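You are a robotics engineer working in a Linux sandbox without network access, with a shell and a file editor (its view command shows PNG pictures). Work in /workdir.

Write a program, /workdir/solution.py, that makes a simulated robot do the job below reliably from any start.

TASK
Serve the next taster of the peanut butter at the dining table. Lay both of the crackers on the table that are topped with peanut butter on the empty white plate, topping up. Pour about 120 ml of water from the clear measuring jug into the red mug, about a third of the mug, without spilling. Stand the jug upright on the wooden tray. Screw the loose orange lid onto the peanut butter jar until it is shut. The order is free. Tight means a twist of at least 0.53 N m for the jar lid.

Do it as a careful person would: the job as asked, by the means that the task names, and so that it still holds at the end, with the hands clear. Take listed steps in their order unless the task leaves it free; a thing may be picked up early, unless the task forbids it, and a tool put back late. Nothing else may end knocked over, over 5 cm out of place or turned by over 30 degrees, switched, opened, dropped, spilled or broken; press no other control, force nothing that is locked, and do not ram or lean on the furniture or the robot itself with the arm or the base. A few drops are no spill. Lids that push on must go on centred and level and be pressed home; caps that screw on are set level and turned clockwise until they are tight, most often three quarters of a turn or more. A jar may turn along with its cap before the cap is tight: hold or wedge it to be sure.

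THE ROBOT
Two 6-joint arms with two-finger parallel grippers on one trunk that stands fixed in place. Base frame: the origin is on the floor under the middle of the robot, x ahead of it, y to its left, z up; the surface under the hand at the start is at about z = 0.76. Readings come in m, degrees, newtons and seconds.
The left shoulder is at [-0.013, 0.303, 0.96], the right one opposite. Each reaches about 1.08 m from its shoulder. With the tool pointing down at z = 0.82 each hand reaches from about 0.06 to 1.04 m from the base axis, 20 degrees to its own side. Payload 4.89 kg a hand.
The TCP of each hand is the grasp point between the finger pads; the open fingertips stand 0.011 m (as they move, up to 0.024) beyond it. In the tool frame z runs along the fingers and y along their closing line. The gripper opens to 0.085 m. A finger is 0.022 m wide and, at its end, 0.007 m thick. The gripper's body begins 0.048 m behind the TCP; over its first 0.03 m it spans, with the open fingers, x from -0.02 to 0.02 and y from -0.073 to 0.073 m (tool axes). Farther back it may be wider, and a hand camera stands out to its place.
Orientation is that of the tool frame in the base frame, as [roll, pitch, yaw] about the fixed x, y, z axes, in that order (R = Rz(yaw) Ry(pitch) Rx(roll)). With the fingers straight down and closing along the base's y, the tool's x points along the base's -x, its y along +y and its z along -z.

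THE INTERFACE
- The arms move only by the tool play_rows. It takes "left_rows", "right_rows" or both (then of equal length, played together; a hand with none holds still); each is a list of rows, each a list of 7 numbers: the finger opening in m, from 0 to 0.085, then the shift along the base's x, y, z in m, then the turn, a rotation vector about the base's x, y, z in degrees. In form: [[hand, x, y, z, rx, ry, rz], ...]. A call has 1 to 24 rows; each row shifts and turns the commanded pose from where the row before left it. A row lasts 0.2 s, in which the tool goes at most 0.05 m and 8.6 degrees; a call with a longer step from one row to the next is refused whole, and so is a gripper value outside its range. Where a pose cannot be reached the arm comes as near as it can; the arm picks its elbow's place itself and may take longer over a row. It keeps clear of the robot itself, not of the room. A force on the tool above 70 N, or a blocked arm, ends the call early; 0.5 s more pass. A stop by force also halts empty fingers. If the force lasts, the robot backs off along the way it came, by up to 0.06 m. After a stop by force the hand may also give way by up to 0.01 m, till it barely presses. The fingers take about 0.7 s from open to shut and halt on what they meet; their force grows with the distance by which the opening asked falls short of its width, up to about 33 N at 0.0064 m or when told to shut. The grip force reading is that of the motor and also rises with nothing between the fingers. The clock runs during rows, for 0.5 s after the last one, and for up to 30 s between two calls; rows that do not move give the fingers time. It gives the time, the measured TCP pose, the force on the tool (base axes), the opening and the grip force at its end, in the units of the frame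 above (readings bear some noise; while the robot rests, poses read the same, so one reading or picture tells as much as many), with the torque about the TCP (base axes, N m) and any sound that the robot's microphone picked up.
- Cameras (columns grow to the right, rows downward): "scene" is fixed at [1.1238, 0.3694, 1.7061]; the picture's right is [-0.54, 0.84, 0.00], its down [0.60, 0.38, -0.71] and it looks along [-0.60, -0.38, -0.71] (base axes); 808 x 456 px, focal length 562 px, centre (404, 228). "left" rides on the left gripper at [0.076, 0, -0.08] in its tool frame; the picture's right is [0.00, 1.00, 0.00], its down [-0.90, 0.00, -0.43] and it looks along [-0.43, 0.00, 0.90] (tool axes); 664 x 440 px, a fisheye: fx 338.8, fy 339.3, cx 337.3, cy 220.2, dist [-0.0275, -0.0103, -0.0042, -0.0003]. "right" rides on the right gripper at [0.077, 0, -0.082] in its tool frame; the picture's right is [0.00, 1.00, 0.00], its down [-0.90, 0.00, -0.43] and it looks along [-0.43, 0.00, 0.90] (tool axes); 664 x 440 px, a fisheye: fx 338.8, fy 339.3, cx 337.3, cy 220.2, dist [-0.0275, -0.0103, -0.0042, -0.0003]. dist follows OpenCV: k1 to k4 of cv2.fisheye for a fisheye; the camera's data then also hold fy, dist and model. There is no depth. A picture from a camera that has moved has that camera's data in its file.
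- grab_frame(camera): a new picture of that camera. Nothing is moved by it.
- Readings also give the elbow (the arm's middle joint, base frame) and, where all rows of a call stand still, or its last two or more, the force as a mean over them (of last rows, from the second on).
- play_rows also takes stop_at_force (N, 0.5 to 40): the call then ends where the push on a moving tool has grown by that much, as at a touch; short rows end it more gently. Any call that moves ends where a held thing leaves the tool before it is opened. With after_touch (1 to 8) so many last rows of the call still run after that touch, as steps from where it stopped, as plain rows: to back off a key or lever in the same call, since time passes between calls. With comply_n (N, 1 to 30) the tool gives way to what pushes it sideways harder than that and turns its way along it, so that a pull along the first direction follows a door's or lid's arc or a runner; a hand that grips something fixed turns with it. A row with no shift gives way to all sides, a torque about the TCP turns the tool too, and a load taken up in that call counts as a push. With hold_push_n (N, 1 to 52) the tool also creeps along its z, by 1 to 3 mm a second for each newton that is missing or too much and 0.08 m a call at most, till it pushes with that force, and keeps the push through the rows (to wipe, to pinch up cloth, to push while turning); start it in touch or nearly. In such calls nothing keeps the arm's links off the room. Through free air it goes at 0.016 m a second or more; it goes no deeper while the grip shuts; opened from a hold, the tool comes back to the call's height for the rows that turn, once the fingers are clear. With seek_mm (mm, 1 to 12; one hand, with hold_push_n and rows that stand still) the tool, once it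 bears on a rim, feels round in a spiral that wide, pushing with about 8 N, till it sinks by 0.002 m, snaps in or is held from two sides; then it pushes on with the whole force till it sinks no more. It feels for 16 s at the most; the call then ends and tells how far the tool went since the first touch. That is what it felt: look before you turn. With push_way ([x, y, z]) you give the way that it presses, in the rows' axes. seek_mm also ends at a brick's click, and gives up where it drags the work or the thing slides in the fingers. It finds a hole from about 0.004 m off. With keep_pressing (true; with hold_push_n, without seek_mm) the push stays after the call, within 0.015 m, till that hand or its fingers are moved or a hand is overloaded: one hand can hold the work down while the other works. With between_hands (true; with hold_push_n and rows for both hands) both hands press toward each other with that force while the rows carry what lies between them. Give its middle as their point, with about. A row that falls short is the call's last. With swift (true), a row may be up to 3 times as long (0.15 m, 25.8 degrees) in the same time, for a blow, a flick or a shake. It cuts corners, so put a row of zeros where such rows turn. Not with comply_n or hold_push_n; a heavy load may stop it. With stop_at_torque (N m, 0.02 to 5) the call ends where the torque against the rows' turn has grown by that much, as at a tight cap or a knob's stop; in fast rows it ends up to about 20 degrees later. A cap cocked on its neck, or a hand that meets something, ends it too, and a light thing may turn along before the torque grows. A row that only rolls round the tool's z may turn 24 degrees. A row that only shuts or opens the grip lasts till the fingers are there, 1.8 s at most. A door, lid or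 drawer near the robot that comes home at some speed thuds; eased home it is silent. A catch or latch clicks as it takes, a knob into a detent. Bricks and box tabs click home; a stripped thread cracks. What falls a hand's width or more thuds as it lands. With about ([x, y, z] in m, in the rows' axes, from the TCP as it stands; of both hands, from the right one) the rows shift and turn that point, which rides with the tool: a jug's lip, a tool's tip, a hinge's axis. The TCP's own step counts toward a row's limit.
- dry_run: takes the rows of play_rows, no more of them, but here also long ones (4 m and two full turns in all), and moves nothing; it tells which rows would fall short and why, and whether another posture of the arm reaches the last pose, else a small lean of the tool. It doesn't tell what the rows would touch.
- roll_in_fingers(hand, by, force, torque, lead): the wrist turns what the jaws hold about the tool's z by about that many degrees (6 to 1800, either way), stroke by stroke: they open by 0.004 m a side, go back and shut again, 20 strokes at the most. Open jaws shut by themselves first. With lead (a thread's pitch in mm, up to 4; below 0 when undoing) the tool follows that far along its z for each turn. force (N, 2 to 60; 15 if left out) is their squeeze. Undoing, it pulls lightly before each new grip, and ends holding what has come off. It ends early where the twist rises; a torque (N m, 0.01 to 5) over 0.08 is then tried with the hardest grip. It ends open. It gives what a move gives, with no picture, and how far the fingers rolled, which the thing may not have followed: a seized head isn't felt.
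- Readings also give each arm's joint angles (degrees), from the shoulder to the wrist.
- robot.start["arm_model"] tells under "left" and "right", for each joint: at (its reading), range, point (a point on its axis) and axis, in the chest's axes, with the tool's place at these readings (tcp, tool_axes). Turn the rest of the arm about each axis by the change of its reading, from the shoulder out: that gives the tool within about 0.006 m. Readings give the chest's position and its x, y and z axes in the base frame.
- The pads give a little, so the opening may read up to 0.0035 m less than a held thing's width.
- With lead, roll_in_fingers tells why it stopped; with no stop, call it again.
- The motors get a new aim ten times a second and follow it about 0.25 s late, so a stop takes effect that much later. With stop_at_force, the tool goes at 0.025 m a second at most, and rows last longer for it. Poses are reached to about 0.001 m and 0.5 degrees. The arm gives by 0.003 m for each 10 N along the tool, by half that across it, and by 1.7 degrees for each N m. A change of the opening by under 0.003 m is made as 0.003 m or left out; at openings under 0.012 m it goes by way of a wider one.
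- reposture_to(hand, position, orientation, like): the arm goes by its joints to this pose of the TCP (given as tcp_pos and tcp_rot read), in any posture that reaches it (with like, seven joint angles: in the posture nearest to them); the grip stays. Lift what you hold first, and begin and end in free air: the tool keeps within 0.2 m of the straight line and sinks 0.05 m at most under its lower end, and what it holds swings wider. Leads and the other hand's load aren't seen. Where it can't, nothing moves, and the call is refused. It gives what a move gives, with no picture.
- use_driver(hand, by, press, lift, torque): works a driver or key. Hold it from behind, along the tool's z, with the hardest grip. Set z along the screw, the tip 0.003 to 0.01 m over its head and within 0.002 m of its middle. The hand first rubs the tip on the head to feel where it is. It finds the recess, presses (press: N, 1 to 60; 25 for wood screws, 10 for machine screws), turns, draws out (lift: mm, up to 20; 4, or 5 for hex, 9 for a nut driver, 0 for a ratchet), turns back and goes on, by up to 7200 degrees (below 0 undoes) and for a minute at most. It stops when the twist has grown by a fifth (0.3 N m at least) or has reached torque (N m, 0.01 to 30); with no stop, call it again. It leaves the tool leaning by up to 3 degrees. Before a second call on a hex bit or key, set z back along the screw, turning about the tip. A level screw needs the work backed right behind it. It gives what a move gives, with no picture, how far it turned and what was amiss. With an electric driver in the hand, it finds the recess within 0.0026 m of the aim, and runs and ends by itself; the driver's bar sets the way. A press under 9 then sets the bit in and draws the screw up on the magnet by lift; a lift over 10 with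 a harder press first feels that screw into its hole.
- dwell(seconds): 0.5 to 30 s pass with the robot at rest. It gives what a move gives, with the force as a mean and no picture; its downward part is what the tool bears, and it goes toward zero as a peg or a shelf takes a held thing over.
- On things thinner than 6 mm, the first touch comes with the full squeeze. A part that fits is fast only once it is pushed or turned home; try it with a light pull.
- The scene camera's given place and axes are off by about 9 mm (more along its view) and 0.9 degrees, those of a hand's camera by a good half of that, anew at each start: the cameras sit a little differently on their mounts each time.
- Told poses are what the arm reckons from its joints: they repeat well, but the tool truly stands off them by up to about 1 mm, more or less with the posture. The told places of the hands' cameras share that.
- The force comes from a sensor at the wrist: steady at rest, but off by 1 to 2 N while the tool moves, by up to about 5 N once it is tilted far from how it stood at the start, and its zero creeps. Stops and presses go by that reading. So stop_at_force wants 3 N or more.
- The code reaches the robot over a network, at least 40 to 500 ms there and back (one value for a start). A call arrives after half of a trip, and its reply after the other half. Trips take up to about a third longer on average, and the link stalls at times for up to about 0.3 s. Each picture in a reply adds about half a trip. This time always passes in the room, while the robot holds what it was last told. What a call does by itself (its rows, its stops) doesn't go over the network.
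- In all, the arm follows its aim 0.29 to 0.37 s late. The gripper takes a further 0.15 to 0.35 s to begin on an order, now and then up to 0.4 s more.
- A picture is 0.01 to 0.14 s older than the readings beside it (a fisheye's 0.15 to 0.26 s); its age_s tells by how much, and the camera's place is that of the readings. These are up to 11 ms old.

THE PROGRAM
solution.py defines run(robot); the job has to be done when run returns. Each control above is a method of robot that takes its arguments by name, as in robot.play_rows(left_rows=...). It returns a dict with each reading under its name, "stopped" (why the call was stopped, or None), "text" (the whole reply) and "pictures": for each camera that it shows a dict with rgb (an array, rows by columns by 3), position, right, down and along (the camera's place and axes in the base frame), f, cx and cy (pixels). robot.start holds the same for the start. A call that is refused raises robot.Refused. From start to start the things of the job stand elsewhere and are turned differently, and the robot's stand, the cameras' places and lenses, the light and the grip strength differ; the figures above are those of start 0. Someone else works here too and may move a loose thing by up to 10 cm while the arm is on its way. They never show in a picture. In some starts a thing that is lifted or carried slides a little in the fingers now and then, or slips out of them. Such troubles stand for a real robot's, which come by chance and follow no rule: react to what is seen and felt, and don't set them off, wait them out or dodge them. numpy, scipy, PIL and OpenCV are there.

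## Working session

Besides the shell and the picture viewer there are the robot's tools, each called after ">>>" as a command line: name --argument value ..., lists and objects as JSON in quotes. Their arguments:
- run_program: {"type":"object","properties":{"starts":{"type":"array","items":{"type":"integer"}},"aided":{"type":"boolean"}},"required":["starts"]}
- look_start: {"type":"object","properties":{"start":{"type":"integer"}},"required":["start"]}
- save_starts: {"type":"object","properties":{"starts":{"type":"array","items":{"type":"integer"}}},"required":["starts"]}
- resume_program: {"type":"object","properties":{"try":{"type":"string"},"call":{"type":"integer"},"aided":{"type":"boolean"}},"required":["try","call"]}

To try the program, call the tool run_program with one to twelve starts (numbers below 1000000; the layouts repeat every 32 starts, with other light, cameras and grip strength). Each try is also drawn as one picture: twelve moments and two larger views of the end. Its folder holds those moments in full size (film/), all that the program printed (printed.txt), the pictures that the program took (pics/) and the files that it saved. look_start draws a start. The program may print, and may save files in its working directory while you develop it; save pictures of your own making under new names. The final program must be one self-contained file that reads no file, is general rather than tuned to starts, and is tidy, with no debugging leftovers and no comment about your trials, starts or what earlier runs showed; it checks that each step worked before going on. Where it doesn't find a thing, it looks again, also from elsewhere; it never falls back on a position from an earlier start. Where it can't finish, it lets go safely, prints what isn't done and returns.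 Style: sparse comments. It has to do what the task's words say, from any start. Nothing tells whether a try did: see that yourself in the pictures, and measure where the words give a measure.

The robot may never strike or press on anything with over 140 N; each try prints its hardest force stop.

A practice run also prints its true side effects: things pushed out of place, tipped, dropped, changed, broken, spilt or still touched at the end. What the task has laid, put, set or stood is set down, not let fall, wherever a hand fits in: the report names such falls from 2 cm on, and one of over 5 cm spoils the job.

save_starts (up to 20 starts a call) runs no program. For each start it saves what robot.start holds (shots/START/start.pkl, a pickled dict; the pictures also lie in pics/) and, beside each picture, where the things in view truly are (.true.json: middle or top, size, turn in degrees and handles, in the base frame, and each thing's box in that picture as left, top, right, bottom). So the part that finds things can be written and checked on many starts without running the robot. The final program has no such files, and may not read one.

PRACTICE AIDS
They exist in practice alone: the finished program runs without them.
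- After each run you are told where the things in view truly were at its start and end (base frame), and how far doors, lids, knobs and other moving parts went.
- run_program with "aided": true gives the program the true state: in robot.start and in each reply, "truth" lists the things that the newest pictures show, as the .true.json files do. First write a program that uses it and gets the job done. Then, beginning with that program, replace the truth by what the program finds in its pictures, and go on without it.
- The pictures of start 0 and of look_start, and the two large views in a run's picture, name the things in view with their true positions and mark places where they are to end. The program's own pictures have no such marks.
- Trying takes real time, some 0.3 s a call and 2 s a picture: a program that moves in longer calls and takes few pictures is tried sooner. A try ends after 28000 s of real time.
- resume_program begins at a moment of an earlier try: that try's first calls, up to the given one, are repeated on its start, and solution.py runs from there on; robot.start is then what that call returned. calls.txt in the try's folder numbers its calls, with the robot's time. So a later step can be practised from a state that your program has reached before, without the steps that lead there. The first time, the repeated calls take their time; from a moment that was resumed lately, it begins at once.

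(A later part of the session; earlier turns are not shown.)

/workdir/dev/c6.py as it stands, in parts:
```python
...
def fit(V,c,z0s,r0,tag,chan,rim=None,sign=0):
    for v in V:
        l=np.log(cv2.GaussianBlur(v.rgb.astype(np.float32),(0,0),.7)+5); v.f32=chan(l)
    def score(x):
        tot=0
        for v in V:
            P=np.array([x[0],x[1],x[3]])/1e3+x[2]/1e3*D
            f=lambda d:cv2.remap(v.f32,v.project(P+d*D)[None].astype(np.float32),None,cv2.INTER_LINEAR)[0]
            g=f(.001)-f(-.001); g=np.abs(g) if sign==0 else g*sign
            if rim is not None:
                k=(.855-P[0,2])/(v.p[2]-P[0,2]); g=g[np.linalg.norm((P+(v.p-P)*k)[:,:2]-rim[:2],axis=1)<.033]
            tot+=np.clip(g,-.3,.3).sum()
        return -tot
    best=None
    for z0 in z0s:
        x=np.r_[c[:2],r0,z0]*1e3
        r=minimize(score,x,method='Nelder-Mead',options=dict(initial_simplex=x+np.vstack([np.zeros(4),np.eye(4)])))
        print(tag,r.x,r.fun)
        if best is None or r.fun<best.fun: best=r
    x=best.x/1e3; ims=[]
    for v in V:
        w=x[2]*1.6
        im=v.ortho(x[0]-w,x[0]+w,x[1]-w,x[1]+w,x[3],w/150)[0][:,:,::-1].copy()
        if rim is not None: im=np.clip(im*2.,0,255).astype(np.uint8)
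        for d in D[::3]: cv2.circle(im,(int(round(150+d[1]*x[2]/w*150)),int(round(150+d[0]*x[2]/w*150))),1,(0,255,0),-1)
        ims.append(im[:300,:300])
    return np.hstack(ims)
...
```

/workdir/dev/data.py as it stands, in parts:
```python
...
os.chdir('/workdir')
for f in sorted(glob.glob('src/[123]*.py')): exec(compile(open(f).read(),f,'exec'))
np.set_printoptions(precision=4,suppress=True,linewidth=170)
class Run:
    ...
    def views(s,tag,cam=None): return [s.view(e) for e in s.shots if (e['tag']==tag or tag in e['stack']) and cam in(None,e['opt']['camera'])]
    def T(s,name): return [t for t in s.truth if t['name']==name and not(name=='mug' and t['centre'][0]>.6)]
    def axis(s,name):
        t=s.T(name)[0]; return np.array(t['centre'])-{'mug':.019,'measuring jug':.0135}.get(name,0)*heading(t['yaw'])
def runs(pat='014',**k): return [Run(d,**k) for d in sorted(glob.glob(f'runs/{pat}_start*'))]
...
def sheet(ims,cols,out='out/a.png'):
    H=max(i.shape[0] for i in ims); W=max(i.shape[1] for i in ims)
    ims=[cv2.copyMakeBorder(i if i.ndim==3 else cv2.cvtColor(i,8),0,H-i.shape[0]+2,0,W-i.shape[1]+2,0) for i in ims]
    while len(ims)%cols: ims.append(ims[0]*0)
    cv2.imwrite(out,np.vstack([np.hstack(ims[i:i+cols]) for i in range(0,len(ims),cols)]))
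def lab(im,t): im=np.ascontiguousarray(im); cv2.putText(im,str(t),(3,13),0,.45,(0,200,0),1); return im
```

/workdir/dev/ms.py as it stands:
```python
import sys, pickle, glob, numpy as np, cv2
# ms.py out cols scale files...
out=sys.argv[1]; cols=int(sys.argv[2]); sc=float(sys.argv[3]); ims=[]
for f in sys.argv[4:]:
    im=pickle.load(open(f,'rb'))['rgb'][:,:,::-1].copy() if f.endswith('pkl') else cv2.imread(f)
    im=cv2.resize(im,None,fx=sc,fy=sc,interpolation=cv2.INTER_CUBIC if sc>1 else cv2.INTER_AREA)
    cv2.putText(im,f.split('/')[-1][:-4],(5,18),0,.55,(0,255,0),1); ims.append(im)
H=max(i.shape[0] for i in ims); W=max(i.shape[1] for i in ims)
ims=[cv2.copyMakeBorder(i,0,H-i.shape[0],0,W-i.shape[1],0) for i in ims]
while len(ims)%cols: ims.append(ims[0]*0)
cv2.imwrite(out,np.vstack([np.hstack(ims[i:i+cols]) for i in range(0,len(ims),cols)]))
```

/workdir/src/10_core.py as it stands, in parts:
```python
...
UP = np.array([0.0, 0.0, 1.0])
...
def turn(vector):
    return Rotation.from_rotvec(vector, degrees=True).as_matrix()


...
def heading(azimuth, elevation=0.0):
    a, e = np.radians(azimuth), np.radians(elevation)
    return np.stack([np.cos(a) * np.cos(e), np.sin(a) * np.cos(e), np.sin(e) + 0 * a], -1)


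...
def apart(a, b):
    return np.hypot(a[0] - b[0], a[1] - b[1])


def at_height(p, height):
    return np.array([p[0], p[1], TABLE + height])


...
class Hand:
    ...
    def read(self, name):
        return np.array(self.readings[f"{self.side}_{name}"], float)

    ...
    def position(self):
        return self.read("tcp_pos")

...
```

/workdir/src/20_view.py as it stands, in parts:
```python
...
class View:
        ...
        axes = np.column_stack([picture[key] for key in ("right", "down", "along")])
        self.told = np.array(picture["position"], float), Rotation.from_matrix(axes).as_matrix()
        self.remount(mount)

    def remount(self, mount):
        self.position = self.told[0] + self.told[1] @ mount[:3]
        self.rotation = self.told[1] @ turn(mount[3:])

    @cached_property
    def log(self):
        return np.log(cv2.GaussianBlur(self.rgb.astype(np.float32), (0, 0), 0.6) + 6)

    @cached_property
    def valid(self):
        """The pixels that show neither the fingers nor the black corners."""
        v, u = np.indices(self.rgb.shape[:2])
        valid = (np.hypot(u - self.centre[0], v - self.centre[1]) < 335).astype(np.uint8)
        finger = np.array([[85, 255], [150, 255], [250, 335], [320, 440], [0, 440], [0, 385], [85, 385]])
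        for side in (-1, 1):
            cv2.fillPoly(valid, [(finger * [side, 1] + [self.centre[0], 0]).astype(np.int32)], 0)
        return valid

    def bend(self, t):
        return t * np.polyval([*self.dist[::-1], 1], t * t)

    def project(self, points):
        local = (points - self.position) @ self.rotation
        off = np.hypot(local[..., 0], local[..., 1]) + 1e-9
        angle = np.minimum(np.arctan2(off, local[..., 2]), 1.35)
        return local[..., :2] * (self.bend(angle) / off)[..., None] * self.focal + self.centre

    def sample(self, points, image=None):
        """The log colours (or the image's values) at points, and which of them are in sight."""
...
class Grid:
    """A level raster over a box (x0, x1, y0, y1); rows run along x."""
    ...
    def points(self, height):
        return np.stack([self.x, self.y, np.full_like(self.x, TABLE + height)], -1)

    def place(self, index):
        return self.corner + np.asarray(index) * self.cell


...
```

```bash
cd /workdir; cat >> dev/data.py <<'E'
def white(v):
    l=v.log[v.valid>0][::7]; g=l.mean(1); return np.median(l[g>=np.percentile(g,70)],0)
def aligned(v,c,yaw,w,h,n=200,im=None):
    u=np.linspace(w,-w,n); P=at_height(c,h)+u[:,None,None]*heading(yaw)+u[None,:,None]*heading(yaw+90)
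    return v.sample(P,im)
def show(l,gain=1): return np.clip(np.exp(l*gain)*200,0,255).astype(np.uint8)[...,::-1]
E
cat > /tmp/a.py <<'E'
exec(open('dev/data.py').read())
RS=runs()
ims=[]
def avg(nm,tag,w,h,gain=1,rot=True):
    A=[]
    for r in RS:
        for k,v in enumerate(r.views(tag)):
            t=r.T(nm)[k if tag=='cracker' else 0]; c=t['centre'] if tag=='cracker' else r.axis(nm)
            l,s=aligned(v,c,t['yaw'] if rot else 0,w,h,400); l=l-white(v); l[~s]=np.nan; A.append(l)
    m=np.nanmedian(A,0); m=np.nan_to_num(m); ims.append(lab(show(m,gain),f'{tag} w{w} h{h}')); return m
m=avg('topped cracker','cracker',.04,.004,1.5)
f=lambda c:(round(c.mean(),2),round(c[0]-c[1],2),round(c[1]-c[2],2))
print('dollop',f(m[190:210,190:210].mean((0,1))),'cracker',f(m[80:95,80:95].mean((0,1))),'cloth',f(m[:30].mean((0,1))))
m=avg('jar lid','lid',.05,.018,rot=False)
rr=np.hypot(*(np.indices((400,400))-199.5))
for r in np.arange(26,41,1.): print('lid',r,f(np.median(m[abs(rr/4-r)<.3],0)))
m=avg('peanut butter jar','jar',.05,.096)
for r in np.r_[0,10,20,np.arange(26,41,1.)]: print('jar',r,f(np.median(m[abs(rr/4-r)<.4],0)))
m=avg('mug','mug',.1,.095)
for r in np.arange(32,44,1.): print('mug',r,f(np.median(m[abs(rr/2-r)<.4],0)))
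m=avg('measuring jug','jug',.125,.145,2)
m=avg('measuring jug','jug',.125,.135,2)
m=avg('snack plate','plate',.125,.02,3)
m=avg('snack plate','survey',.125,.02,3)
m=avg('wooden tray','survey',.2,.04,1)
sheet(ims,3)
E
python3 /tmp/a.py 2>&1 | grep -v Warn | sed 's/np.float32//g'
```

```text
dollop ((-0.63), (0.3), (0.42)) cracker ((-0.15), (0.04), (0.1)) cloth ((-0.07), (0.0), (-0.01))
lid 26.0 ((-0.77), (0.22), (0.18))
lid 27.0 ((-0.88), (0.24), (0.2))
lid 28.0 ((-0.94), (0.31), (0.24))
lid 29.0 ((-1.01), (0.38), (0.35))
lid 30.0 ((-1.09), (0.36), (0.61))
lid 31.0 ((-1.12), (0.39), (0.73))
lid 32.0 ((-1.13), (0.45), (0.79))
lid 33.0 ((-1.05), (0.47), (0.65))
lid 34.0 ((-0.97), (0.47), (0.65))
lid 35.0 ((-0.86), (0.46), (0.65))
lid 36.0 ((-0.75), (0.48), (0.48))
lid 37.0 ((-0.66), (0.52), (0.25))
lid 38.0 ((-0.62), (0.56), (0.15))
lid 39.0 ((-0.58), (0.56), (0.12))
lid 40.0 ((-0.59), (0.62), (0.06))
jar 0.0 ((-0.65), (0.32), (0.65))
jar 10.0 ((-0.71), (0.32), (0.64))
jar 20.0 ((-1.03), (0.36), (0.55))
jar 26.0 ((-0.86), (0.29), (0.43))
jar 27.0 ((-0.82), (0.24), (0.45))
jar 28.0 ((-0.77), (0.22), (0.46))
jar 29.0 ((-0.69), (0.23), (0.33))
jar 30.0 ((-0.64), (0.22), (0.23))
jar 31.0 ((-0.6), (0.2), (0.16))
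jar 32.0 ((-0.48), (0.15), (0.1))
jar 33.0 ((-0.38), (0.11), (0.07))
jar 34.0 ((-0.37), (0.09), (0.07))
jar 35.0 ((-0.38), (0.11), (0.06))
jar 36.0 ((-0.37), (0.11), (0.04))
jar 37.0 ((-0.34), (0.11), (0.03))
jar 38.0 ((-0.31), (0.1), (0.01))
jar 39.0 ((-0.25), (0.09), (0.01))
jar 40.0 ((-0.21), (0.08), (-0.0))
mug 32.0 ((-0.79), (0.09), (0.15))
mug 33.0 ((-0.74), (0.11), (0.15))
mug 34.0 ((-0.7), (0.14), (0.14))
mug 35.0 ((-0.62), (0.16), (0.14))
mug 36.0 ((-0.56), (0.2), (0.12))
mug 37.0 ((-0.51), (0.22), (0.11))
mug 38.0 ((-0.51), (0.23), (0.1))
mug 39.0 ((-0.49), (0.24), (0.08))
mug 40.0 ((-0.49), (0.24), (0.1))
mug 41.0 ((-0.43), (0.2), (0.09))
mug 42.0 ((-0.37), (0.14), (0.06))
mug 43.0 ((-0.33), (0.09), (0.05))
```

View /workdir/out/a.png

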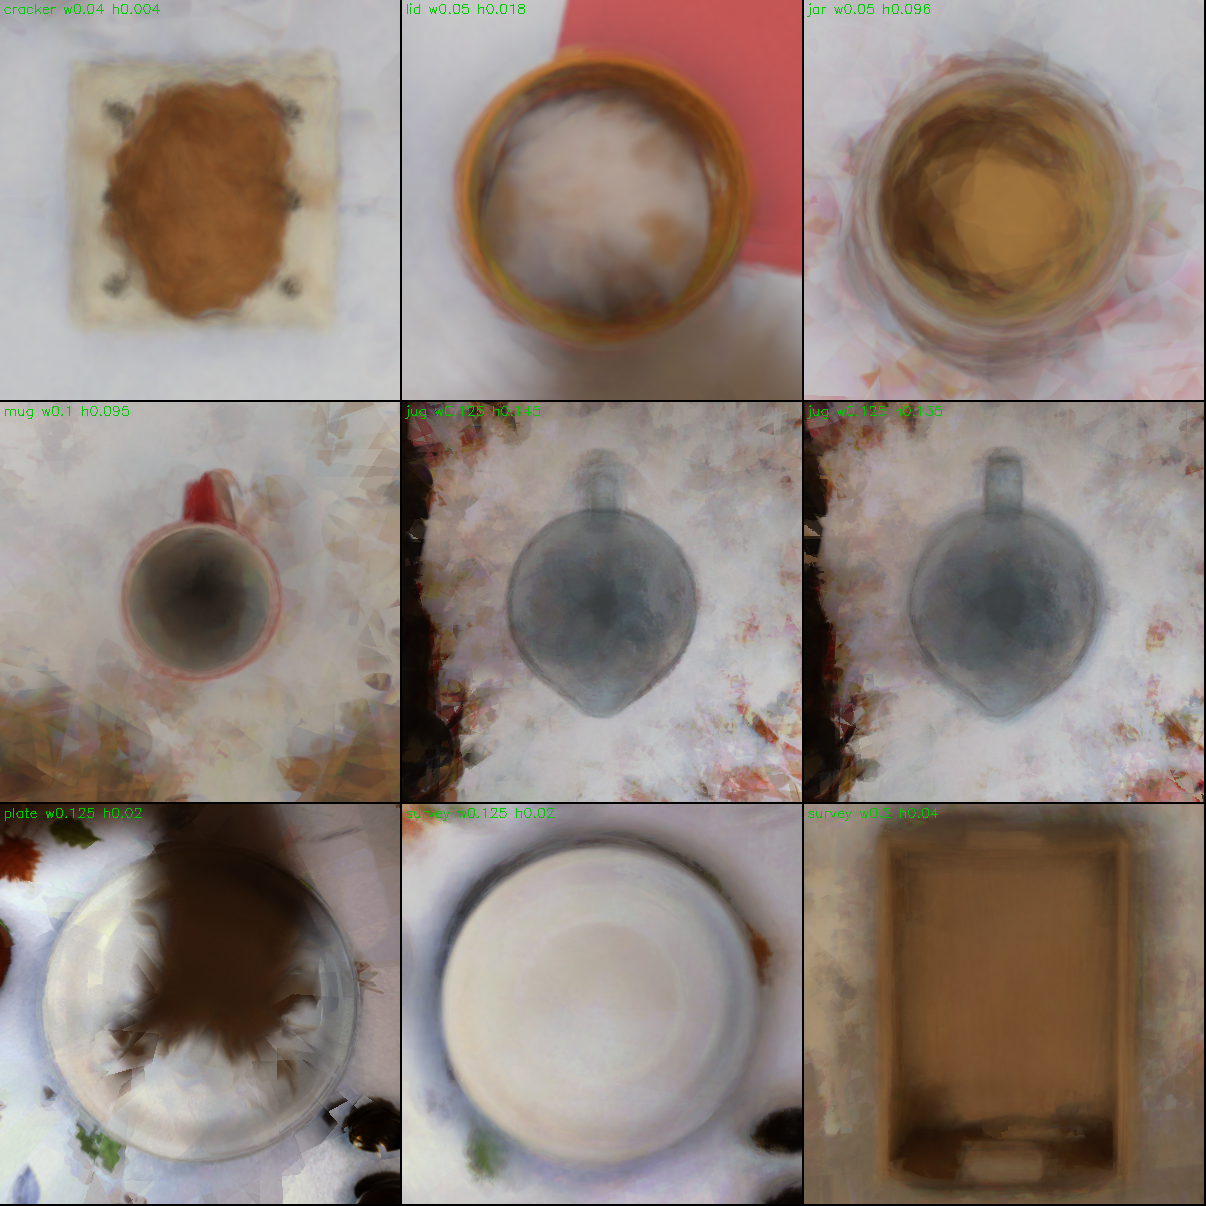

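```bash
cd /workdir; cat > /tmp/f1.py <<'E'
exec(open('dev/data.py').read())
def _tint(self):
    sample=self.log[self.valid>0][::7]; grey=sample.mean(1)
    l=self.log-np.median(sample[grey>=np.percentile(grey,70)],0)
    return np.dstack([l.mean(2),l[...,0]-l[...,1],l[...,1]-l[...,2]])
def _edges(self):
    gu,gv=(cv2.Sobel(self.log,-1,*d,scale=1/8) for d in((1,0),(0,1)))
    t=cv2.GaussianBlur(np.dstack([(gu*gu).mean(2),(gu*gv).mean(2),(gv*gv).mean(2)]),(0,0),.8)
    return t/(NOISE**2*np.median((t[...,0]+t[...,2])[self.valid>0]))
NOISE=1.5
for n,f in(('tint',_tint),('edges',_edges)):
    p=cached_property(f); p.__set_name__(View,n); setattr(View,n,p)
def grain(views,grid,h):
    P=grid.points(h); tot=0; cnt=0
    for v in views:
        t,seen=v.sample(P,v.edges); a,b=np.gradient(v.project(P),axis=(0,1))
        seen&=(v.position[2]-P[...,2])>.6*np.hypot(P[...,0]-v.position[0],P[...,1]-v.position[1])
        form=lambda a,b:t[...,0]*a[...,0]*b[...,0]+t[...,1]*(a[...,0]*b[...,1]+a[...,1]*b[...,0])+t[...,2]*a[...,1]*b[...,1]
        xx,yy=form(a,a),form(b,b)
        tot=tot+seen*(xx-yy+2j*form(a,b))/(xx+yy+(a*a+b*b).sum(-1)/2+1e-9); cnt=cnt+seen
    return tot/(cnt+.5),cnt
def tints(views,grid,h):
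    P=grid.points(h); out=[]
    for v in views:
        t,seen=v.sample(P,v.tint); seen&=(v.position[2]-P[...,2])>.6*np.hypot(P[...,0]-v.position[0],P[...,1]-v.position[1]); out.append((t,seen))
    return out
def ringk(r,cell):
    n=int(r/cell)+3; x,y=np.indices((2*n+1,)*2)-n; k=np.maximum(0,1-abs(np.hypot(x,y)-r/cell)); return k/k.sum(),np.exp(-2j*np.arctan2(y,x))
def corr(f,k): return cv2.filter2D(f.astype(np.float32),-1,k.astype(np.float32),borderType=0)
def ring(F,r,cell):
    k,e=ringk(r,cell); k=k*e; return corr(F.real,k.real)-corr(F.imag,k.imag)
def peaks(S,g,n=4,sep=.03):
    S=S.copy(); o=[]
    for _ in range(n):
        i=np.unravel_index(S.argmax(),S.shape); p=g.place(i); o.append((S[i],p)); S[np.hypot(g.x-p[0],g.y-p[1])<sep]=-9
    return o
E
cat > /tmp/a.py <<'E'
exec(open('/tmp/f1.py').read())
g=Grid((.15,1.05,-.7,.5),.002)
for r in runs():
    V=r.views('survey'); s=r.name
    for nm,h,rad in(('jar lid',.018,.036),('peanut butter jar',.096,.032),('mug',.095,.0385),('snack plate',.02,.099),('measuring jug',.145,.059)):
        F,c=grain(V,g,h); S=ring(F,rad,g.cell); ax=r.axis(nm); pk=peaks(S,g,5)
        tr=[(a,apart(p,ax)) for a,p in pk if apart(p,ax)<.015]; fa=[(a,p) for a,p in pk if apart(p,ax)>=.015]
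        s+=f' | {nm[-5:]} '+(f'{tr[0][0]:.2f} {tr[0][1]*1e3:.0f}mm' if tr else '  none  ')+f' f{fa[0][0]:.2f} n{c[tuple(((ax[:2]-g.corner)/g.cell).astype(int))]}'
    print(s)
E
time python3 /tmp/a.py
```

```text
33 | r lid 0.82 1mm f0.38 n5 | r jar 0.69 7mm f0.50 n3 | mug 0.74 1mm f0.62 n5 | plate 0.58 3mm f0.52 n6 | g jug 0.55 6mm f0.32 n1
34 | r lid 0.82 0mm f0.43 n6 | r jar 0.73 7mm f0.49 n3 | mug 0.64 2mm f0.56 n3 | plate 0.53 6mm f0.59 n6 | g jug   none   f0.44 n2
37 | r lid 0.81 3mm f0.42 n5 | r jar 0.62 9mm f0.41 n2 | mug 0.64 1mm f0.51 n5 | plate 0.52 8mm f0.49 n6 | g jug 0.53 5mm f0.32 n3
38 | r lid 0.71 0mm f0.36 n5 | r jar 0.64 4mm f0.53 n3 | mug 0.80 4mm f0.57 n5 | plate 0.48 2mm f0.55 n6 | g jug 0.52 6mm f0.32 n3
40 | r lid 0.76 2mm f0.41 n5 | r jar 0.54 12mm f0.55 n3 | mug 0.78 5mm f0.61 n3 | plate 0.48 8mm f0.60 n6 | g jug 0.33 7mm f0.32 n5
42 | r lid 0.79 2mm f0.40 n6 | r jar 0.71 8mm f0.52 n3 | mug 0.76 2mm f0.54 n3 | plate 0.51 3mm f0.56 n6 | g jug 0.41 3mm f0.28 n5
45 | r lid 0.72 1mm f0.35 n6 | r jar 0.49 4mm f0.45 n1 | mug 0.73 4mm f0.49 n4 | plate 0.52 3mm f0.56 n6 | g jug 0.31 2mm f0.26 n4
46 | r lid 0.80 2mm f0.31 n4 | r jar 0.64 4mm f0.46 n3 | mug 0.75 1mm f0.38 n4 | plate 0.49 3mm f0.29 n2 | g jug 0.51 2mm f0.38 n3
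55 | r lid 0.84 1mm f0.40 n5 | r jar 0.52 10mm f0.47 n1 | mug 0.67 0mm f0.56 n5 | plate 0.51 3mm f0.60 n6 | g jug 0.53 7mm f0.30 n3
56 | r lid 0.83 2mm f0.36 n6 | r jar 0.71 4mm f0.53 n3 | mug 0.76 0mm f0.66 n5 | plate 0.53 2mm f0.61 n6 | g jug 0.31 1mm f0.28 n2
59 | r lid 0.85 1mm f0.36 n5 | r jar 0.68 3mm f0.53 n2 | mug 0.76 2mm f0.58 n5 | plate 0.62 0mm f0.59 n6 | g jug 0.58 2mm f0.29 n3
63 | r lid 0.84 2mm f0.39 n5 | r jar 0.60 3mm f0.46 n3 | mug 0.75 2mm f0.52 n3 | plate 0.61 1mm f0.50 n6 | g jug 0.59 4mm f0.34 n3
real	0m26.400s
user	0m24.840s
sys	0m1.957s
```

```bash
cd /workdir; cat >> /tmp/f1.py <<'E'
def along(v,P,N):
    """edge evidence at points P for normals N"""
    T=np.cross(UP,N); t,seen=v.sample(P,v.edges); d=v.project(P+1e-3*T)-v.project(P); d/=np.linalg.norm(d,axis=-1,keepdims=True)
    tr=t[...,0]+t[...,2]; tt=t[...,0]*d[...,0]**2+2*t[...,1]*d[...,0]*d[...,1]+t[...,2]*d[...,1]**2
    return (tr-2*tt)/(tr+1),seen
E
cat > /tmp/a.py <<'E'
exec(open('/tmp/f1.py').read())
RS=runs(); ims=[]
D=heading(np.arange(0,360,4.))
for nm,tag,rs,hs in(('jar lid','lid',(20,50),(-5,30)),('peanut butter jar','jar',(20,50),(40,110)),('mug','mug',(22,52),(40,110)),('measuring jug','jug',(40,70),(-5,160)),('snack plate','survey',(80,110),(-5,30))):
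    R_=np.arange(*rs,.25)/1e3; H_=np.arange(*hs,1.)/1e3; S=np.zeros((len(H_),len(R_))); C=S.copy()
    for r in RS:
        c=r.axis(nm)
        for v in r.views(tag):
            P=at_height(c,0)+H_[:,None,None,None]*UP+R_[None,:,None,None]*D
            e,s=along(v,P,D); S+=(e*s).sum(-1); C+=s.sum(-1)
    S/=C+1
    mx=(S==ndimage.maximum_filter(S,(5,7)))&(S>.3)
    print(nm,[(f'h{H_[i]*1e3:.0f} r{R_[j]*1e3:.2f} {S[i,j]:.2f}') for i,j in np.argwhere(mx)])
    ims.append(lab(cv2.applyColorMap(cv2.resize((np.clip(S,0,1)*255).astype(np.uint8)[::-1],None,fx=2,fy=4),cv2.COLORMAP_JET),f'{tag} r{rs} h{hs}'))
sheet(ims,5)
E
time python3 /tmp/a.py
```

```text
jar lid ['h4 r34.25 0.82', 'h18 r34.25 0.85']
peanut butter jar ['h73 r34.75 0.77', 'h83 r31.25 0.81', 'h89 r31.25 0.79', 'h94 r31.75 0.79']
mug ['h52 r31.75 0.58', 'h93 r37.50 0.85']
measuring jug ['h13 r50.00 0.50', 'h57 r50.50 0.74', 'h125 r58.75 0.32', 'h146 r59.00 0.47']
snack plate ['h17 r99.50 0.58']
real	0m39.492s
user	0m35.694s
sys	0m2.686s
```

View /workdir/out/a.png

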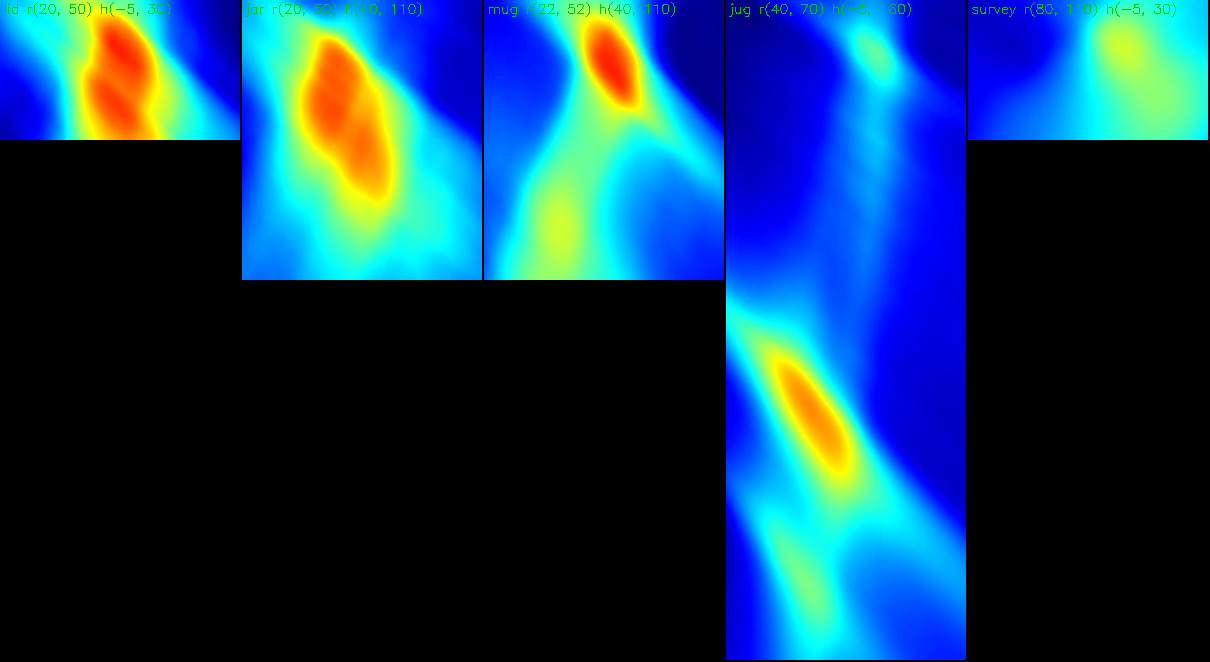

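```bash
cd /workdir; python3 - <<'E'
s=open('src/20_view.py').read()
s=s.replace('''    @cached_property
    def valid(self):''','''    @cached_property
    def tint(self):
        """Log brightness, red over green and green over blue, all against the white cloth."""
        sample = self.log[self.valid > 0][::7]
        grey = sample.mean(1)
        log = self.log - np.median(sample[grey >= np.percentile(grey, 70)], 0)
        return np.dstack([log.mean(2), log[..., 0] - log[..., 1], log[..., 1] - log[..., 2]])

    @cached_property
    def edges(self):
        """The structure tensor, in units of the picture's grain."""
        du, dv = (cv2.Sobel(self.log, -1, *order) for order in ((1, 0), (0, 1)))
        tensor = cv2.GaussianBlur(np.dstack([(du * du).mean(2), (du * dv).mean(2), (dv * dv).mean(2)]), (0, 0), 0.8)
        return tensor / (2.25 * np.median((tensor[..., 0] + tensor[..., 2])[self.valid > 0]))

    @cached_property
    def valid(self):''')
open('src/20_view.py','w').write(s)
E
cat > src/25_match.py <<'E'


# ---------------------------------------------------------------- matching

def quadratic(tensor, a, b):
    return (tensor[..., 0] * a[..., 0] * b[..., 0] + tensor[..., 2] * a[..., 1] * b[..., 1]
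            + tensor[..., 1] * (a[..., 0] * b[..., 1] + a[..., 1] * b[..., 0]))


def circle(radius, height):
    return radius * heading(np.linspace(0, 360, 73)) + height * UP


def polygon(corners, height, closed=True):
    corners = np.array(corners + corners[:closed], float)
    steps = np.linspace(0, len(corners) - 1, 12 * (len(corners) - 1) + 1)
    return np.column_stack([np.interp(steps, range(len(corners)), c) for c in corners.T] + [0 * steps + height])


def rectangle(length, width, height):
    return polygon([(a * length / 2, b * width / 2) for a, b in ((1, 1), (-1, 1), (-1, -1), (1, -1))], height)


class Outline:
    """The edges of a thing in its own frame, given as level paths."""

    def __init__(self, *paths):
        self.points = np.vstack([(path[1:] + path[:-1]) / 2 for path in paths])
        tangents = np.vstack([np.diff(path, axis=0) for path in paths])
        self.tangents = tangents / np.linalg.norm(tangents, axis=1, keepdims=True)

    def match(self, views, position, rotation, knee=1.0):
        """How well edges run along the outline, up to 1; poses may come stacked."""
        turned = np.swapaxes(rotation, -1, -2)
        points = self.points @ turned + np.asarray(position)[..., None, :]
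        total, count = 0.0, 0.0
        for view in views:
            tensor, seen = view.sample(points, view.edges)
            way = view.project(points + 1e-3 * self.tangents @ turned) - view.project(points)
            energy = tensor[..., 0] + tensor[..., 2]
            across = energy - 2 * quadratic(tensor, way, way) / ((way * way).sum(-1) + 1e-9)
            total, count = total + (seen * across / (energy + knee)).sum(-1), count + seen.sum(-1)
        return total / np.maximum(count, 0.6 * len(self.points))


def climb(score, start, steps):
    """The nearby maximum of score."""
    simplex = np.vstack([np.zeros(len(steps)), np.eye(len(steps))])
    best = minimize(lambda x: -score(start + x * steps), simplex[0], method="Nelder-Mead",
                    options=dict(initial_simplex=simplex, xatol=0.03, fatol=1e-3))
    return start + best.x * steps


def ramp(value, low, high):
    return np.clip((value - low) / (high - low), 0, 1)


def tan(tint):
    return ramp(tint[..., 2], 0.2, 0.4) * ramp(tint[..., 1], 0.1, 0.2) * ramp(tint[..., 1], 0.9, 0.7)


def red(tint):
    return ramp(tint[..., 1] - tint[..., 2], 0.3, 0.6)


def pale(tint):
    return ramp(tint[..., 0], -1.3, -1.0) * ramp(np.abs(tint[..., 1:]).max(-1), 0.35, 0.25)


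class Overlay:
    """Several views laid over each other on a level grid, at any height."""

    def __init__(self, views, box, cell=0.002):
        self.views, self.grid, self.fields = views, Grid(box, cell), {}

    def mean(self, height, layer, measure):
        points, total, count = self.grid.points(height), 0.0, 0.25
        for view in self.views:
            values, seen = view.sample(points, getattr(view, layer))
            offset = view.position - points
            seen &= offset[..., 2] > 0.7 * np.hypot(offset[..., 0], offset[..., 1])
            total, count = total + seen * measure(values, view), count + seen
        return total / count

    def field(self, height):
        """The direction of the edges as a doubled angle."""
        def direction(tensor, view):
            a, b = np.gradient(view.project(self.grid.points(height)).astype(np.float32), axis=(0, 1))
            xx, xy, yy = quadratic(tensor, a, a), quadratic(tensor, a, b), quadratic(tensor, b, b)
            return (xx - yy + 2j * xy) / (xx + yy + (a * a + b * b).sum(-1) / 2 + 1e-9)

        if height not in self.fields:
            self.fields[height] = self.mean(height, "edges", direction)
        return self.fields[height]

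    def spread(self, image, kernel):
        return cv2.filter2D(image.astype(np.float32), -1, kernel.astype(np.float32), borderType=cv2.BORDER_CONSTANT)

    def edges(self, path, yaw=0.0):
        """For each place, how well edges follow this path laid around it."""
        outline = Outline(path @ turn(yaw * UP).T)
        cells = np.rint(outline.points[:, :2] / self.grid.cell).astype(int)
        reach = np.abs(cells).max()
        kernel = np.zeros((2 * reach + 1,) * 2, complex)
        np.add.at(kernel, tuple((cells + reach).T), -(outline.tangents @ [1, 1j, 0]) ** 2 / len(cells))
        field = self.field(path[0, 2])
        return self.spread(field.real, kernel.real) + self.spread(field.imag, kernel.imag)

    def share(self, colour, height, outer, inner=0.0):
        """For each place, how much of the disc or ring around it has this colour."""
        reach = int(outer / self.grid.cell)
        radius = np.hypot(*np.indices((2 * reach + 1,) * 2) - reach) * self.grid.cell
        kernel = (inner <= radius) & (radius <= outer)
        return self.spread(self.mean(height, "tint", lambda tint, _: colour(tint)), kernel / kernel.sum())

    def peaks(self, score, count, gap):
        score, found = score.copy(), []
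        for _ in range(count):
            index = np.unravel_index(score.argmax(), score.shape)
            place = at_height(self.grid.place(index), 0)
            found.append((float(score[index]), place))
            score[np.hypot(self.grid.x - place[0], self.grid.y - place[1]) < gap] = -9
        return found
E
cat > /tmp/a.py <<'E'
exec(open('dev/data.py').read())
def rep(r,nm,o,parts):
    tr=[np.array(t['centre']) for t in r.T(nm)] if 'crack' in nm else [r.axis(nm)]
    S=sum(w*p for w,p in parts); pk=o.peaks(S,6,.03); s=''
    ix=lambda p:tuple(np.rint((p[:2]-o.grid.corner)/o.grid.cell).astype(int))
    f=lambda p:' '.join(f'{q[ix(p)]:.2f}' for w,q in parts)
    for c in tr:
        m=[(a,p) for a,p in pk if apart(p,c)<.02]
        s+=f' T {m[0][0]:.2f} {apart(m[0][1],c)*1e3:2.0f}mm [{f(m[0][1])}]' if m else f' T none [{f(c)}]'
    a,p=[(a,p) for a,p in pk if min(apart(p,c) for c in tr)>=.02][0]
    near=min(r.truth,key=lambda t:apart(t['centre'],p))
    return f'{r.name} {s}  F {a:.2f} [{f(p)}] {p[:2].round(2)} {near["name"] if apart(near["centre"],p)<.06 else ""}'
out={}
for r in runs():
    o=Overlay(r.views('survey'),(.2,1.05,-.68,.35))
    sq=np.max([o.edges(rectangle(.053,.053,.003),y) for y in range(0,90,6)],0)
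    for nm,parts in(('topped cracker',[(1,sq),(.5,o.share(tan,.01,.015)),(-.5,o.share(tan,.004,.036,.026))]),
      ('jar lid',[(1,o.edges(circle(.0345,.018))),(.5,o.share(tan,.018,.036,.031)),(-.3,o.share(tan,.018,.02))]),
      ('peanut butter jar',[(1,o.edges(circle(.0315,.089))),(.5,o.share(tan,.08,.022))]),
      ('mug',[(1,o.edges(circle(.0375,.093))),(1,np.minimum(o.share(red,.07,.06,.036),.2)),(-.5,o.share(tan,.08,.022))]),
      ('snack plate',[(1,o.edges(circle(.0995,.017))),(.5,o.share(pale,.01,.09))])):
        out.setdefault(nm,[]).append(rep(r,nm,o,parts))
for k,v in out.items(): print(k); print('\n'.join(v))
E
sed -i 's/\[123\]\*.py/[123]*.py/' dev/data.py; time python3 /tmp/a.py
```

```text
topped cracker
33  T 1.04  4mm [0.61 0.87 0.01] T 0.96  0mm [0.55 0.83 0.01]  F 0.59 [0.36 0.65 0.20] [ 0.29 -0.45] 
34  T 0.78  7mm [0.45 0.66 0.01] T 0.75  3mm [0.41 0.69 0.00]  F 0.57 [0.39 0.75 0.40] [0.91 0.3 ] 
37  T 0.63  5mm [0.39 0.48 0.00] T 0.73  4mm [0.42 0.61 0.00]  F 0.60 [0.50 0.73 0.51] [ 0.23 -0.47] 
38  T 0.96  6mm [0.55 0.81 0.00] T 0.81  1mm [0.48 0.75 0.09]  F 0.56 [0.38 0.75 0.38] [ 0.23 -0.51] 
40  T 1.00  4mm [0.55 0.91 0.00] T 0.98  3mm [0.55 0.86 0.00]  F 0.58 [0.40 0.78 0.42] [ 0.23 -0.51] 
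42  T 1.01  4mm [0.57 0.88 0.00] T 0.87  3mm [0.53 0.78 0.09]  F 0.61 [0.33 0.83 0.25] [ 1.03 -0.46] 
45  T 0.78  1mm [0.45 0.66 -0.00] T 0.67  1mm [0.37 0.63 0.04]  F 0.54 [0.25 0.78 0.20] [ 1.04 -0.26] 
46  T 0.83  2mm [0.44 0.77 0.00] T 0.87  2mm [0.49 0.76 0.00]  F 0.50 [0.15 0.72 0.00] [1.02 0.03] 
55  T 0.86  6mm [0.51 0.69 0.00] T 0.88  3mm [0.52 0.73 0.01]  F 0.53 [0.25 0.74 0.18] [ 1.04 -0.44] 
56  T 0.87  4mm [0.46 0.82 0.00] T 0.83  4mm [0.47 0.73 0.00]  F 0.56 [0.37 0.72 0.36] [0.9 0.3] 
59  T 0.56  4mm [0.25 0.82 0.19] T 0.85  2mm [0.49 0.75 0.03]  F 0.59 [0.46 0.80 0.55] [ 0.23 -0.46] 
63  T 0.98  4mm [0.54 0.88 0.00] T 0.98  1mm [0.56 0.88 0.04]  F 0.55 [0.43 0.77 0.54] [ 0.23 -0.45] 
jar lid
33  T 1.16  2mm [0.86 0.63 0.06]  F 0.50 [0.42 0.50 0.57] [0.94 0.29] 
34  T 1.15  2mm [0.85 0.61 0.03]  F 0.56 [0.40 0.80 0.80] [0.99 0.3 ] 
37  T 1.15  3mm [0.85 0.64 0.03]  F 0.44 [0.28 0.33 0.00] [0.93 0.18] slice of bread
38  T 0.98  2mm [0.72 0.58 0.11]  F 0.49 [0.40 0.64 0.76] [ 0.24 -0.47] 
40  T 1.09  2mm [0.79 0.64 0.07]  F 0.47 [0.39 0.65 0.78] [ 0.24 -0.47] 
42  T 1.11  2mm [0.84 0.63 0.12]  F 0.48 [0.30 0.35 0.00] [0.88 0.14] slice of bread
45  T 1.00  1mm [0.75 0.54 0.08]  F 0.46 [0.29 0.34 0.00] [0.88 0.12] slice of bread
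46  T 1.11  2mm [0.84 0.53 0.01]  F 0.37 [0.28 0.48 0.52] [ 0.32 -0.6 ] 
55  T 1.14  1mm [0.86 0.60 0.07]  F 0.49 [0.49 -0.00 0.00] [ 0.34 -0.63] browning dial
56  T 1.16  2mm [0.86 0.64 0.05]  F 0.45 [0.29 0.32 0.00] [0.88 0.08] slice of bread
59  T 1.18  1mm [0.86 0.66 0.06]  F 0.51 [0.41 0.68 0.80] [ 0.24 -0.47] 
63  T 1.19  2mm [0.87 0.67 0.04]  F 0.50 [0.50 0.00 0.00] [ 0.72 -0.63] salt shaker cap
peanut butter jar
33  T 1.14  5mm [0.69 0.90]  F 0.76 [0.36 0.80] [ 1.01 -0.15] 
34  T 1.21  7mm [0.76 0.90]  F 0.97 [0.57 0.80] [0.89 0.29] 
37  T 1.03  9mm [0.61 0.85]  F 0.77 [0.37 0.80] [ 1.   -0.07] 
38  T 0.98  6mm [0.66 0.66]  F 0.77 [0.37 0.80] [ 1.   -0.12] 
40  T 1.03  9mm [0.61 0.83]  F 0.76 [0.36 0.80] [ 1.01 -0.13] 
42  T 1.19  5mm [0.74 0.89]  F 0.77 [0.37 0.80] [ 0.97 -0.23] 
45  T 0.97  6mm [0.58 0.77]  F 0.74 [0.34 0.80] [ 0.97 -0.11] 
46  T 1.09  3mm [0.67 0.85]  F 0.67 [0.28 0.78] [ 0.58 -0.65] toaster
55  T 0.91 10mm [0.55 0.73]  F 0.77 [0.37 0.80] [ 0.98 -0.1 ] 
56  T 1.01  3mm [0.66 0.69]  F 0.75 [0.47 0.56] [0.81 0.29] 
59  T 1.11  5mm [0.67 0.89]  F 0.77 [0.54 0.47] [0.75 0.25] mug
63  T 1.02  1mm [0.60 0.84]  F 0.77 [0.37 0.80] [ 1.01 -0.15] 
mug
33  T 0.96  2mm [0.76 0.20 0.01]  F 0.58 [0.77 -0.00 0.37] [0.75 0.2 ] mug
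34  T 0.89  2mm [0.70 0.20 0.02]  F 0.60 [0.79 -0.00 0.37] [0.7  0.19] mug
37  T 0.89  1mm [0.69 0.20 0.00]  F 0.41 [0.66 -0.00 0.51] [0.75 0.29] mug
38  T 1.03  4mm [0.83 0.20 0.01]  F 0.51 [0.60 0.20 0.58] [ 0.68 -0.39] peanut butter jar
40  T 1.01  4mm [0.82 0.20 0.04]  F 0.51 [0.76 -0.00 0.49] [0.75 0.24] mug
42  T 1.04  2mm [0.84 0.20 0.00]  F 0.51 [0.71 -0.00 0.40] [0.7  0.25] mug
45  T 1.00  4mm [0.80 0.20 0.00]  F 0.48 [0.67 -0.00 0.40] [0.7  0.24] mug
46  T 0.99  1mm [0.80 0.20 0.02]  F 0.40 [0.34 0.06 0.00] [ 0.52 -0.53] browning dial
55  T 0.93  3mm [0.73 0.20 0.00]  F 0.39 [0.36 0.03 -0.00] [ 0.34 -0.56] browning dial
56  T 1.02  2mm [0.83 0.20 0.01]  F 0.58 [0.73 0.00 0.31] [0.7 0.2] mug
59  T 1.00  2mm [0.82 0.18 0.01]  F 0.49 [0.72 0.00 0.47] [0.75 0.24] mug
63  T 0.96  2mm [0.82 0.17 0.04]  F 0.38 [0.38 0.00 -0.00] [ 0.49 -0.59] frozen button
snack plate
33  T 1.12  4mm [0.64 0.96]  F 0.85 [0.48 0.74] [0.94 0.07] slice of bread
34  T 1.03  6mm [0.55 0.96]  F 1.02 [0.59 0.85] [0.91 0.06] slice of bread
37  T 1.02  8mm [0.54 0.96]  F 0.82 [0.46 0.74] [0.96 0.16] bread plate
38  T 1.00  2mm [0.52 0.96]  F 0.82 [0.48 0.69] [0.96 0.13] slice of bread
40  T 0.99 10mm [0.51 0.95]  F 0.93 [0.57 0.73] [0.96 0.1 ] slice of bread
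42  T 1.03  0mm [0.55 0.96]  F 0.90 [0.49 0.82] [0.91 0.12] slice of bread
45  T 1.02  3mm [0.54 0.96]  F 0.90 [0.49 0.82] [0.91 0.1 ] bread plate
46  T 0.98  4mm [0.52 0.92]  F 0.72 [0.29 0.87] [ 0.59 -0.56] frozen button
55  T 1.03  4mm [0.55 0.96]  F 1.03 [0.62 0.81] [0.91 0.16] slice of bread
56  T 1.04  2mm [0.56 0.96]  F 1.01 [0.59 0.84] [0.91 0.07] slice of bread
59  T 1.14  2mm [0.66 0.96]  F 0.87 [0.53 0.69] [0.96 0.11] bread plate
63  T 1.13  1mm [0.65 0.96]  F 0.78 [0.45 0.65] [0.96 0.17] slice of bread
real	0m37.042s
user	0m37.394s
sys	0m1.201s
```

```bash
cd /workdir; cat > /tmp/a.py <<'E'
exec(open('dev/data.py').read())
RS=runs(); ims=[]
for h in(.146,.135,.125,.11):
    F=0
    for r in RS:
        t=r.T('measuring jug')[0]; c=r.axis('measuring jug'); u=np.linspace(.11,-.11,440)
        P=at_height(c,h)+u[:,None,None]*heading(t['yaw'])+u[None,:,None]*heading(t['yaw']+90)
        for v in r.views('jug'):
            T,seen=v.sample(P,v.edges); a,b=np.gradient(v.project(P),axis=(0,1))
            xx,xy,yy=quadratic(T,a,a),quadratic(T,a,b),quadratic(T,b,b)
            F=F+seen*(xx-yy+2j*xy)/(xx+yy+(a*a+b*b).sum(-1)/2)/48
    ims.append(lab(cv2.applyColorMap((np.clip(abs(F)/.8,0,1)*255).astype(np.uint8),cv2.COLORMAP_JET),h))
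    if h==.146:
        for th in range(0,181,6):
            rr=np.arange(.052,.08,.00025); val=ndimage.map_coordinates(abs(F),[219.5-rr*np.cos(np.radians(th))*2e3,219.5-rr*np.sin(np.radians(th))*2e3],order=1)+ndimage.map_coordinates(abs(F),[219.5-rr*np.cos(np.radians(th))*2e3,219.5+rr*np.sin(np.radians(th))*2e3],order=1)
            print(th,round(rr[val.argmax()]*1e3,1),round(val.max()/2,2),end=' | ')
sheet(ims,4)
E
time python3 /tmp/a.py
```

```text
0 55.8 0.43 | 6 55.5 0.27 | 12 58.0 0.32 | 18 58.8 0.42 | 24 58.2 0.49 | 30 56.8 0.46 | 36 58.5 0.48 | 42 57.0 0.46 | 48 56.5 0.49 | 54 56.5 0.47 | 60 57.2 0.49 | 66 57.8 0.51 | 72 59.0 0.47 | 78 58.5 0.5 | 84 58.0 0.52 | 90 59.3 0.52 | 96 59.5 0.45 | 102 59.5 0.49 | 108 59.3 0.53 | 114 59.3 0.53 | 120 59.5 0.48 | 126 60.0 0.52 | 132 59.5 0.48 | 138 59.5 0.49 | 144 60.0 0.48 | 150 60.3 0.49 | 156 61.0 0.49 | 162 63.8 0.48 | 168 67.2 0.47 | 174 70.8 0.48 | 180 71.8 0.49 | 
real	0m10.862s
user	0m10.672s
sys	0m0.580s
```

View /workdir/out/a.png

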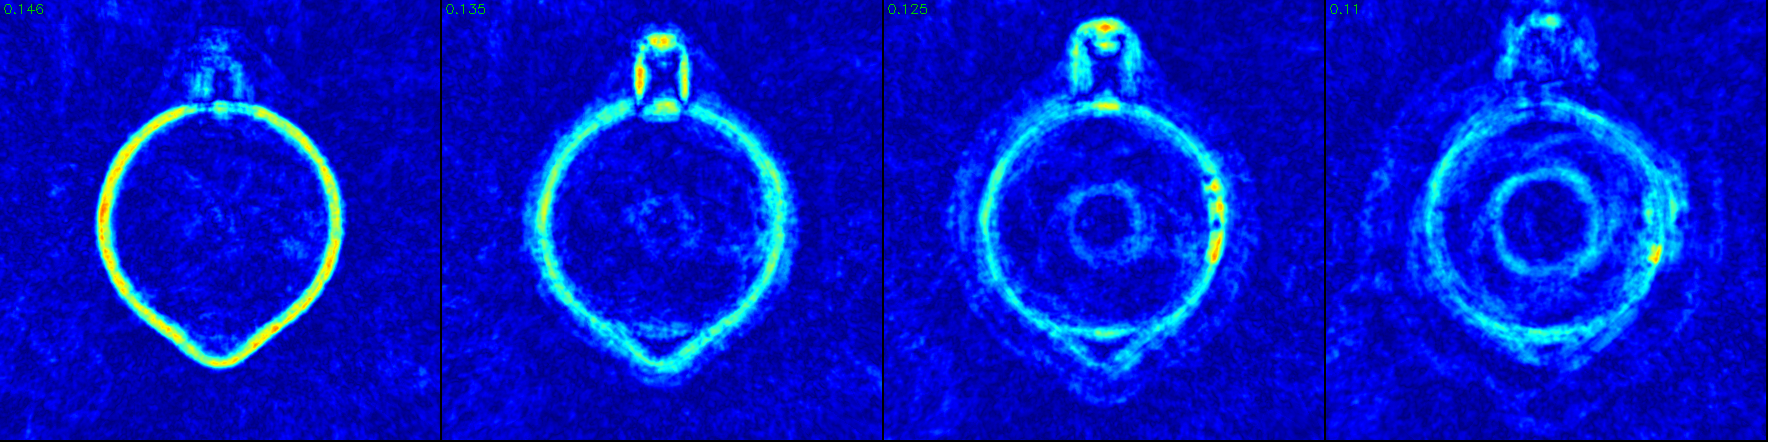

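```bash
cd /workdir; ls runs/006_start0 runs/009_start0 runs/011_start0 | head -90 | tr '\n' ' '; ls runs/006_start0/pics | tr '\n' ' '
```

```text
runs/006_start0: calls.txt film film.png pics printed.txt snap_01_right_dry.pkl snap_02_right_dry.pkl snap_03_left_dry.pkl snap_04_right_mid.pkl snap_05_right_mid.pkl snap_06_left_mid.pkl snap_07_right_post.pkl snap_08_right_post.pkl snap_09_left_post.pkl solution.py  runs/009_start0: calls.txt film film.png pics printed.txt snap_01_left_jug.pkl snap_02_left_m0_0.pkl snap_03_left_m0_15.pkl snap_04_left_m0_25.pkl snap_05_left_m90_25.pkl snap_06_left_m-90_25.pkl snap_07_left_m-90_35.pkl solution.py  runs/011_start0: calls.txt film film.png pics printed.txt snap_01_right_jar.pkl snap_02_right_jarheld.pkl snap_03_right_lid.pkl snap_04_right_lidheld.pkl snap_05_right_offer.pkl snap_06_left_meet.pkl snap_07_left_atlid.pkl snap_08_left_got.pkl snap_09_right_gave.pkl snap_10_right_side.pkl snap_11_left_above.pkl snap_12_right_near.pkl snap_13_right_on.pkl snap_14_scene_on.pkl solution.py 000_left.json 000_left.png 000_right.json 000_right.png 000_scene.json 000_scene.png 029_right.json 029_right.png 033_right.json 033_right.png 035_left.json 035_left.png 077_right.json 077_right.png 080_right.json 080_right.png 083_left.json 083_left.png 125_right.json 125_right.png 128_right.json 128_right.png 131_left.json 131_left.png 
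```

```bash
cd /workdir; A=runs/006_start0; B=runs/011_start0; python3 dev/ms.py out/a.png 3 .9 $A/snap_03_left_dry.pkl $A/snap_06_left_mid.pkl $B/snap_02_right_jarheld.pkl $B/snap_04_right_lidheld.pkl $B/snap_08_left_got.pkl $B/snap_11_left_above.pkl $B/snap_06_left_meet.pkl $B/snap_10_right_side.pkl $B/snap_13_right_on.pkl
```

```text
(no output)
```

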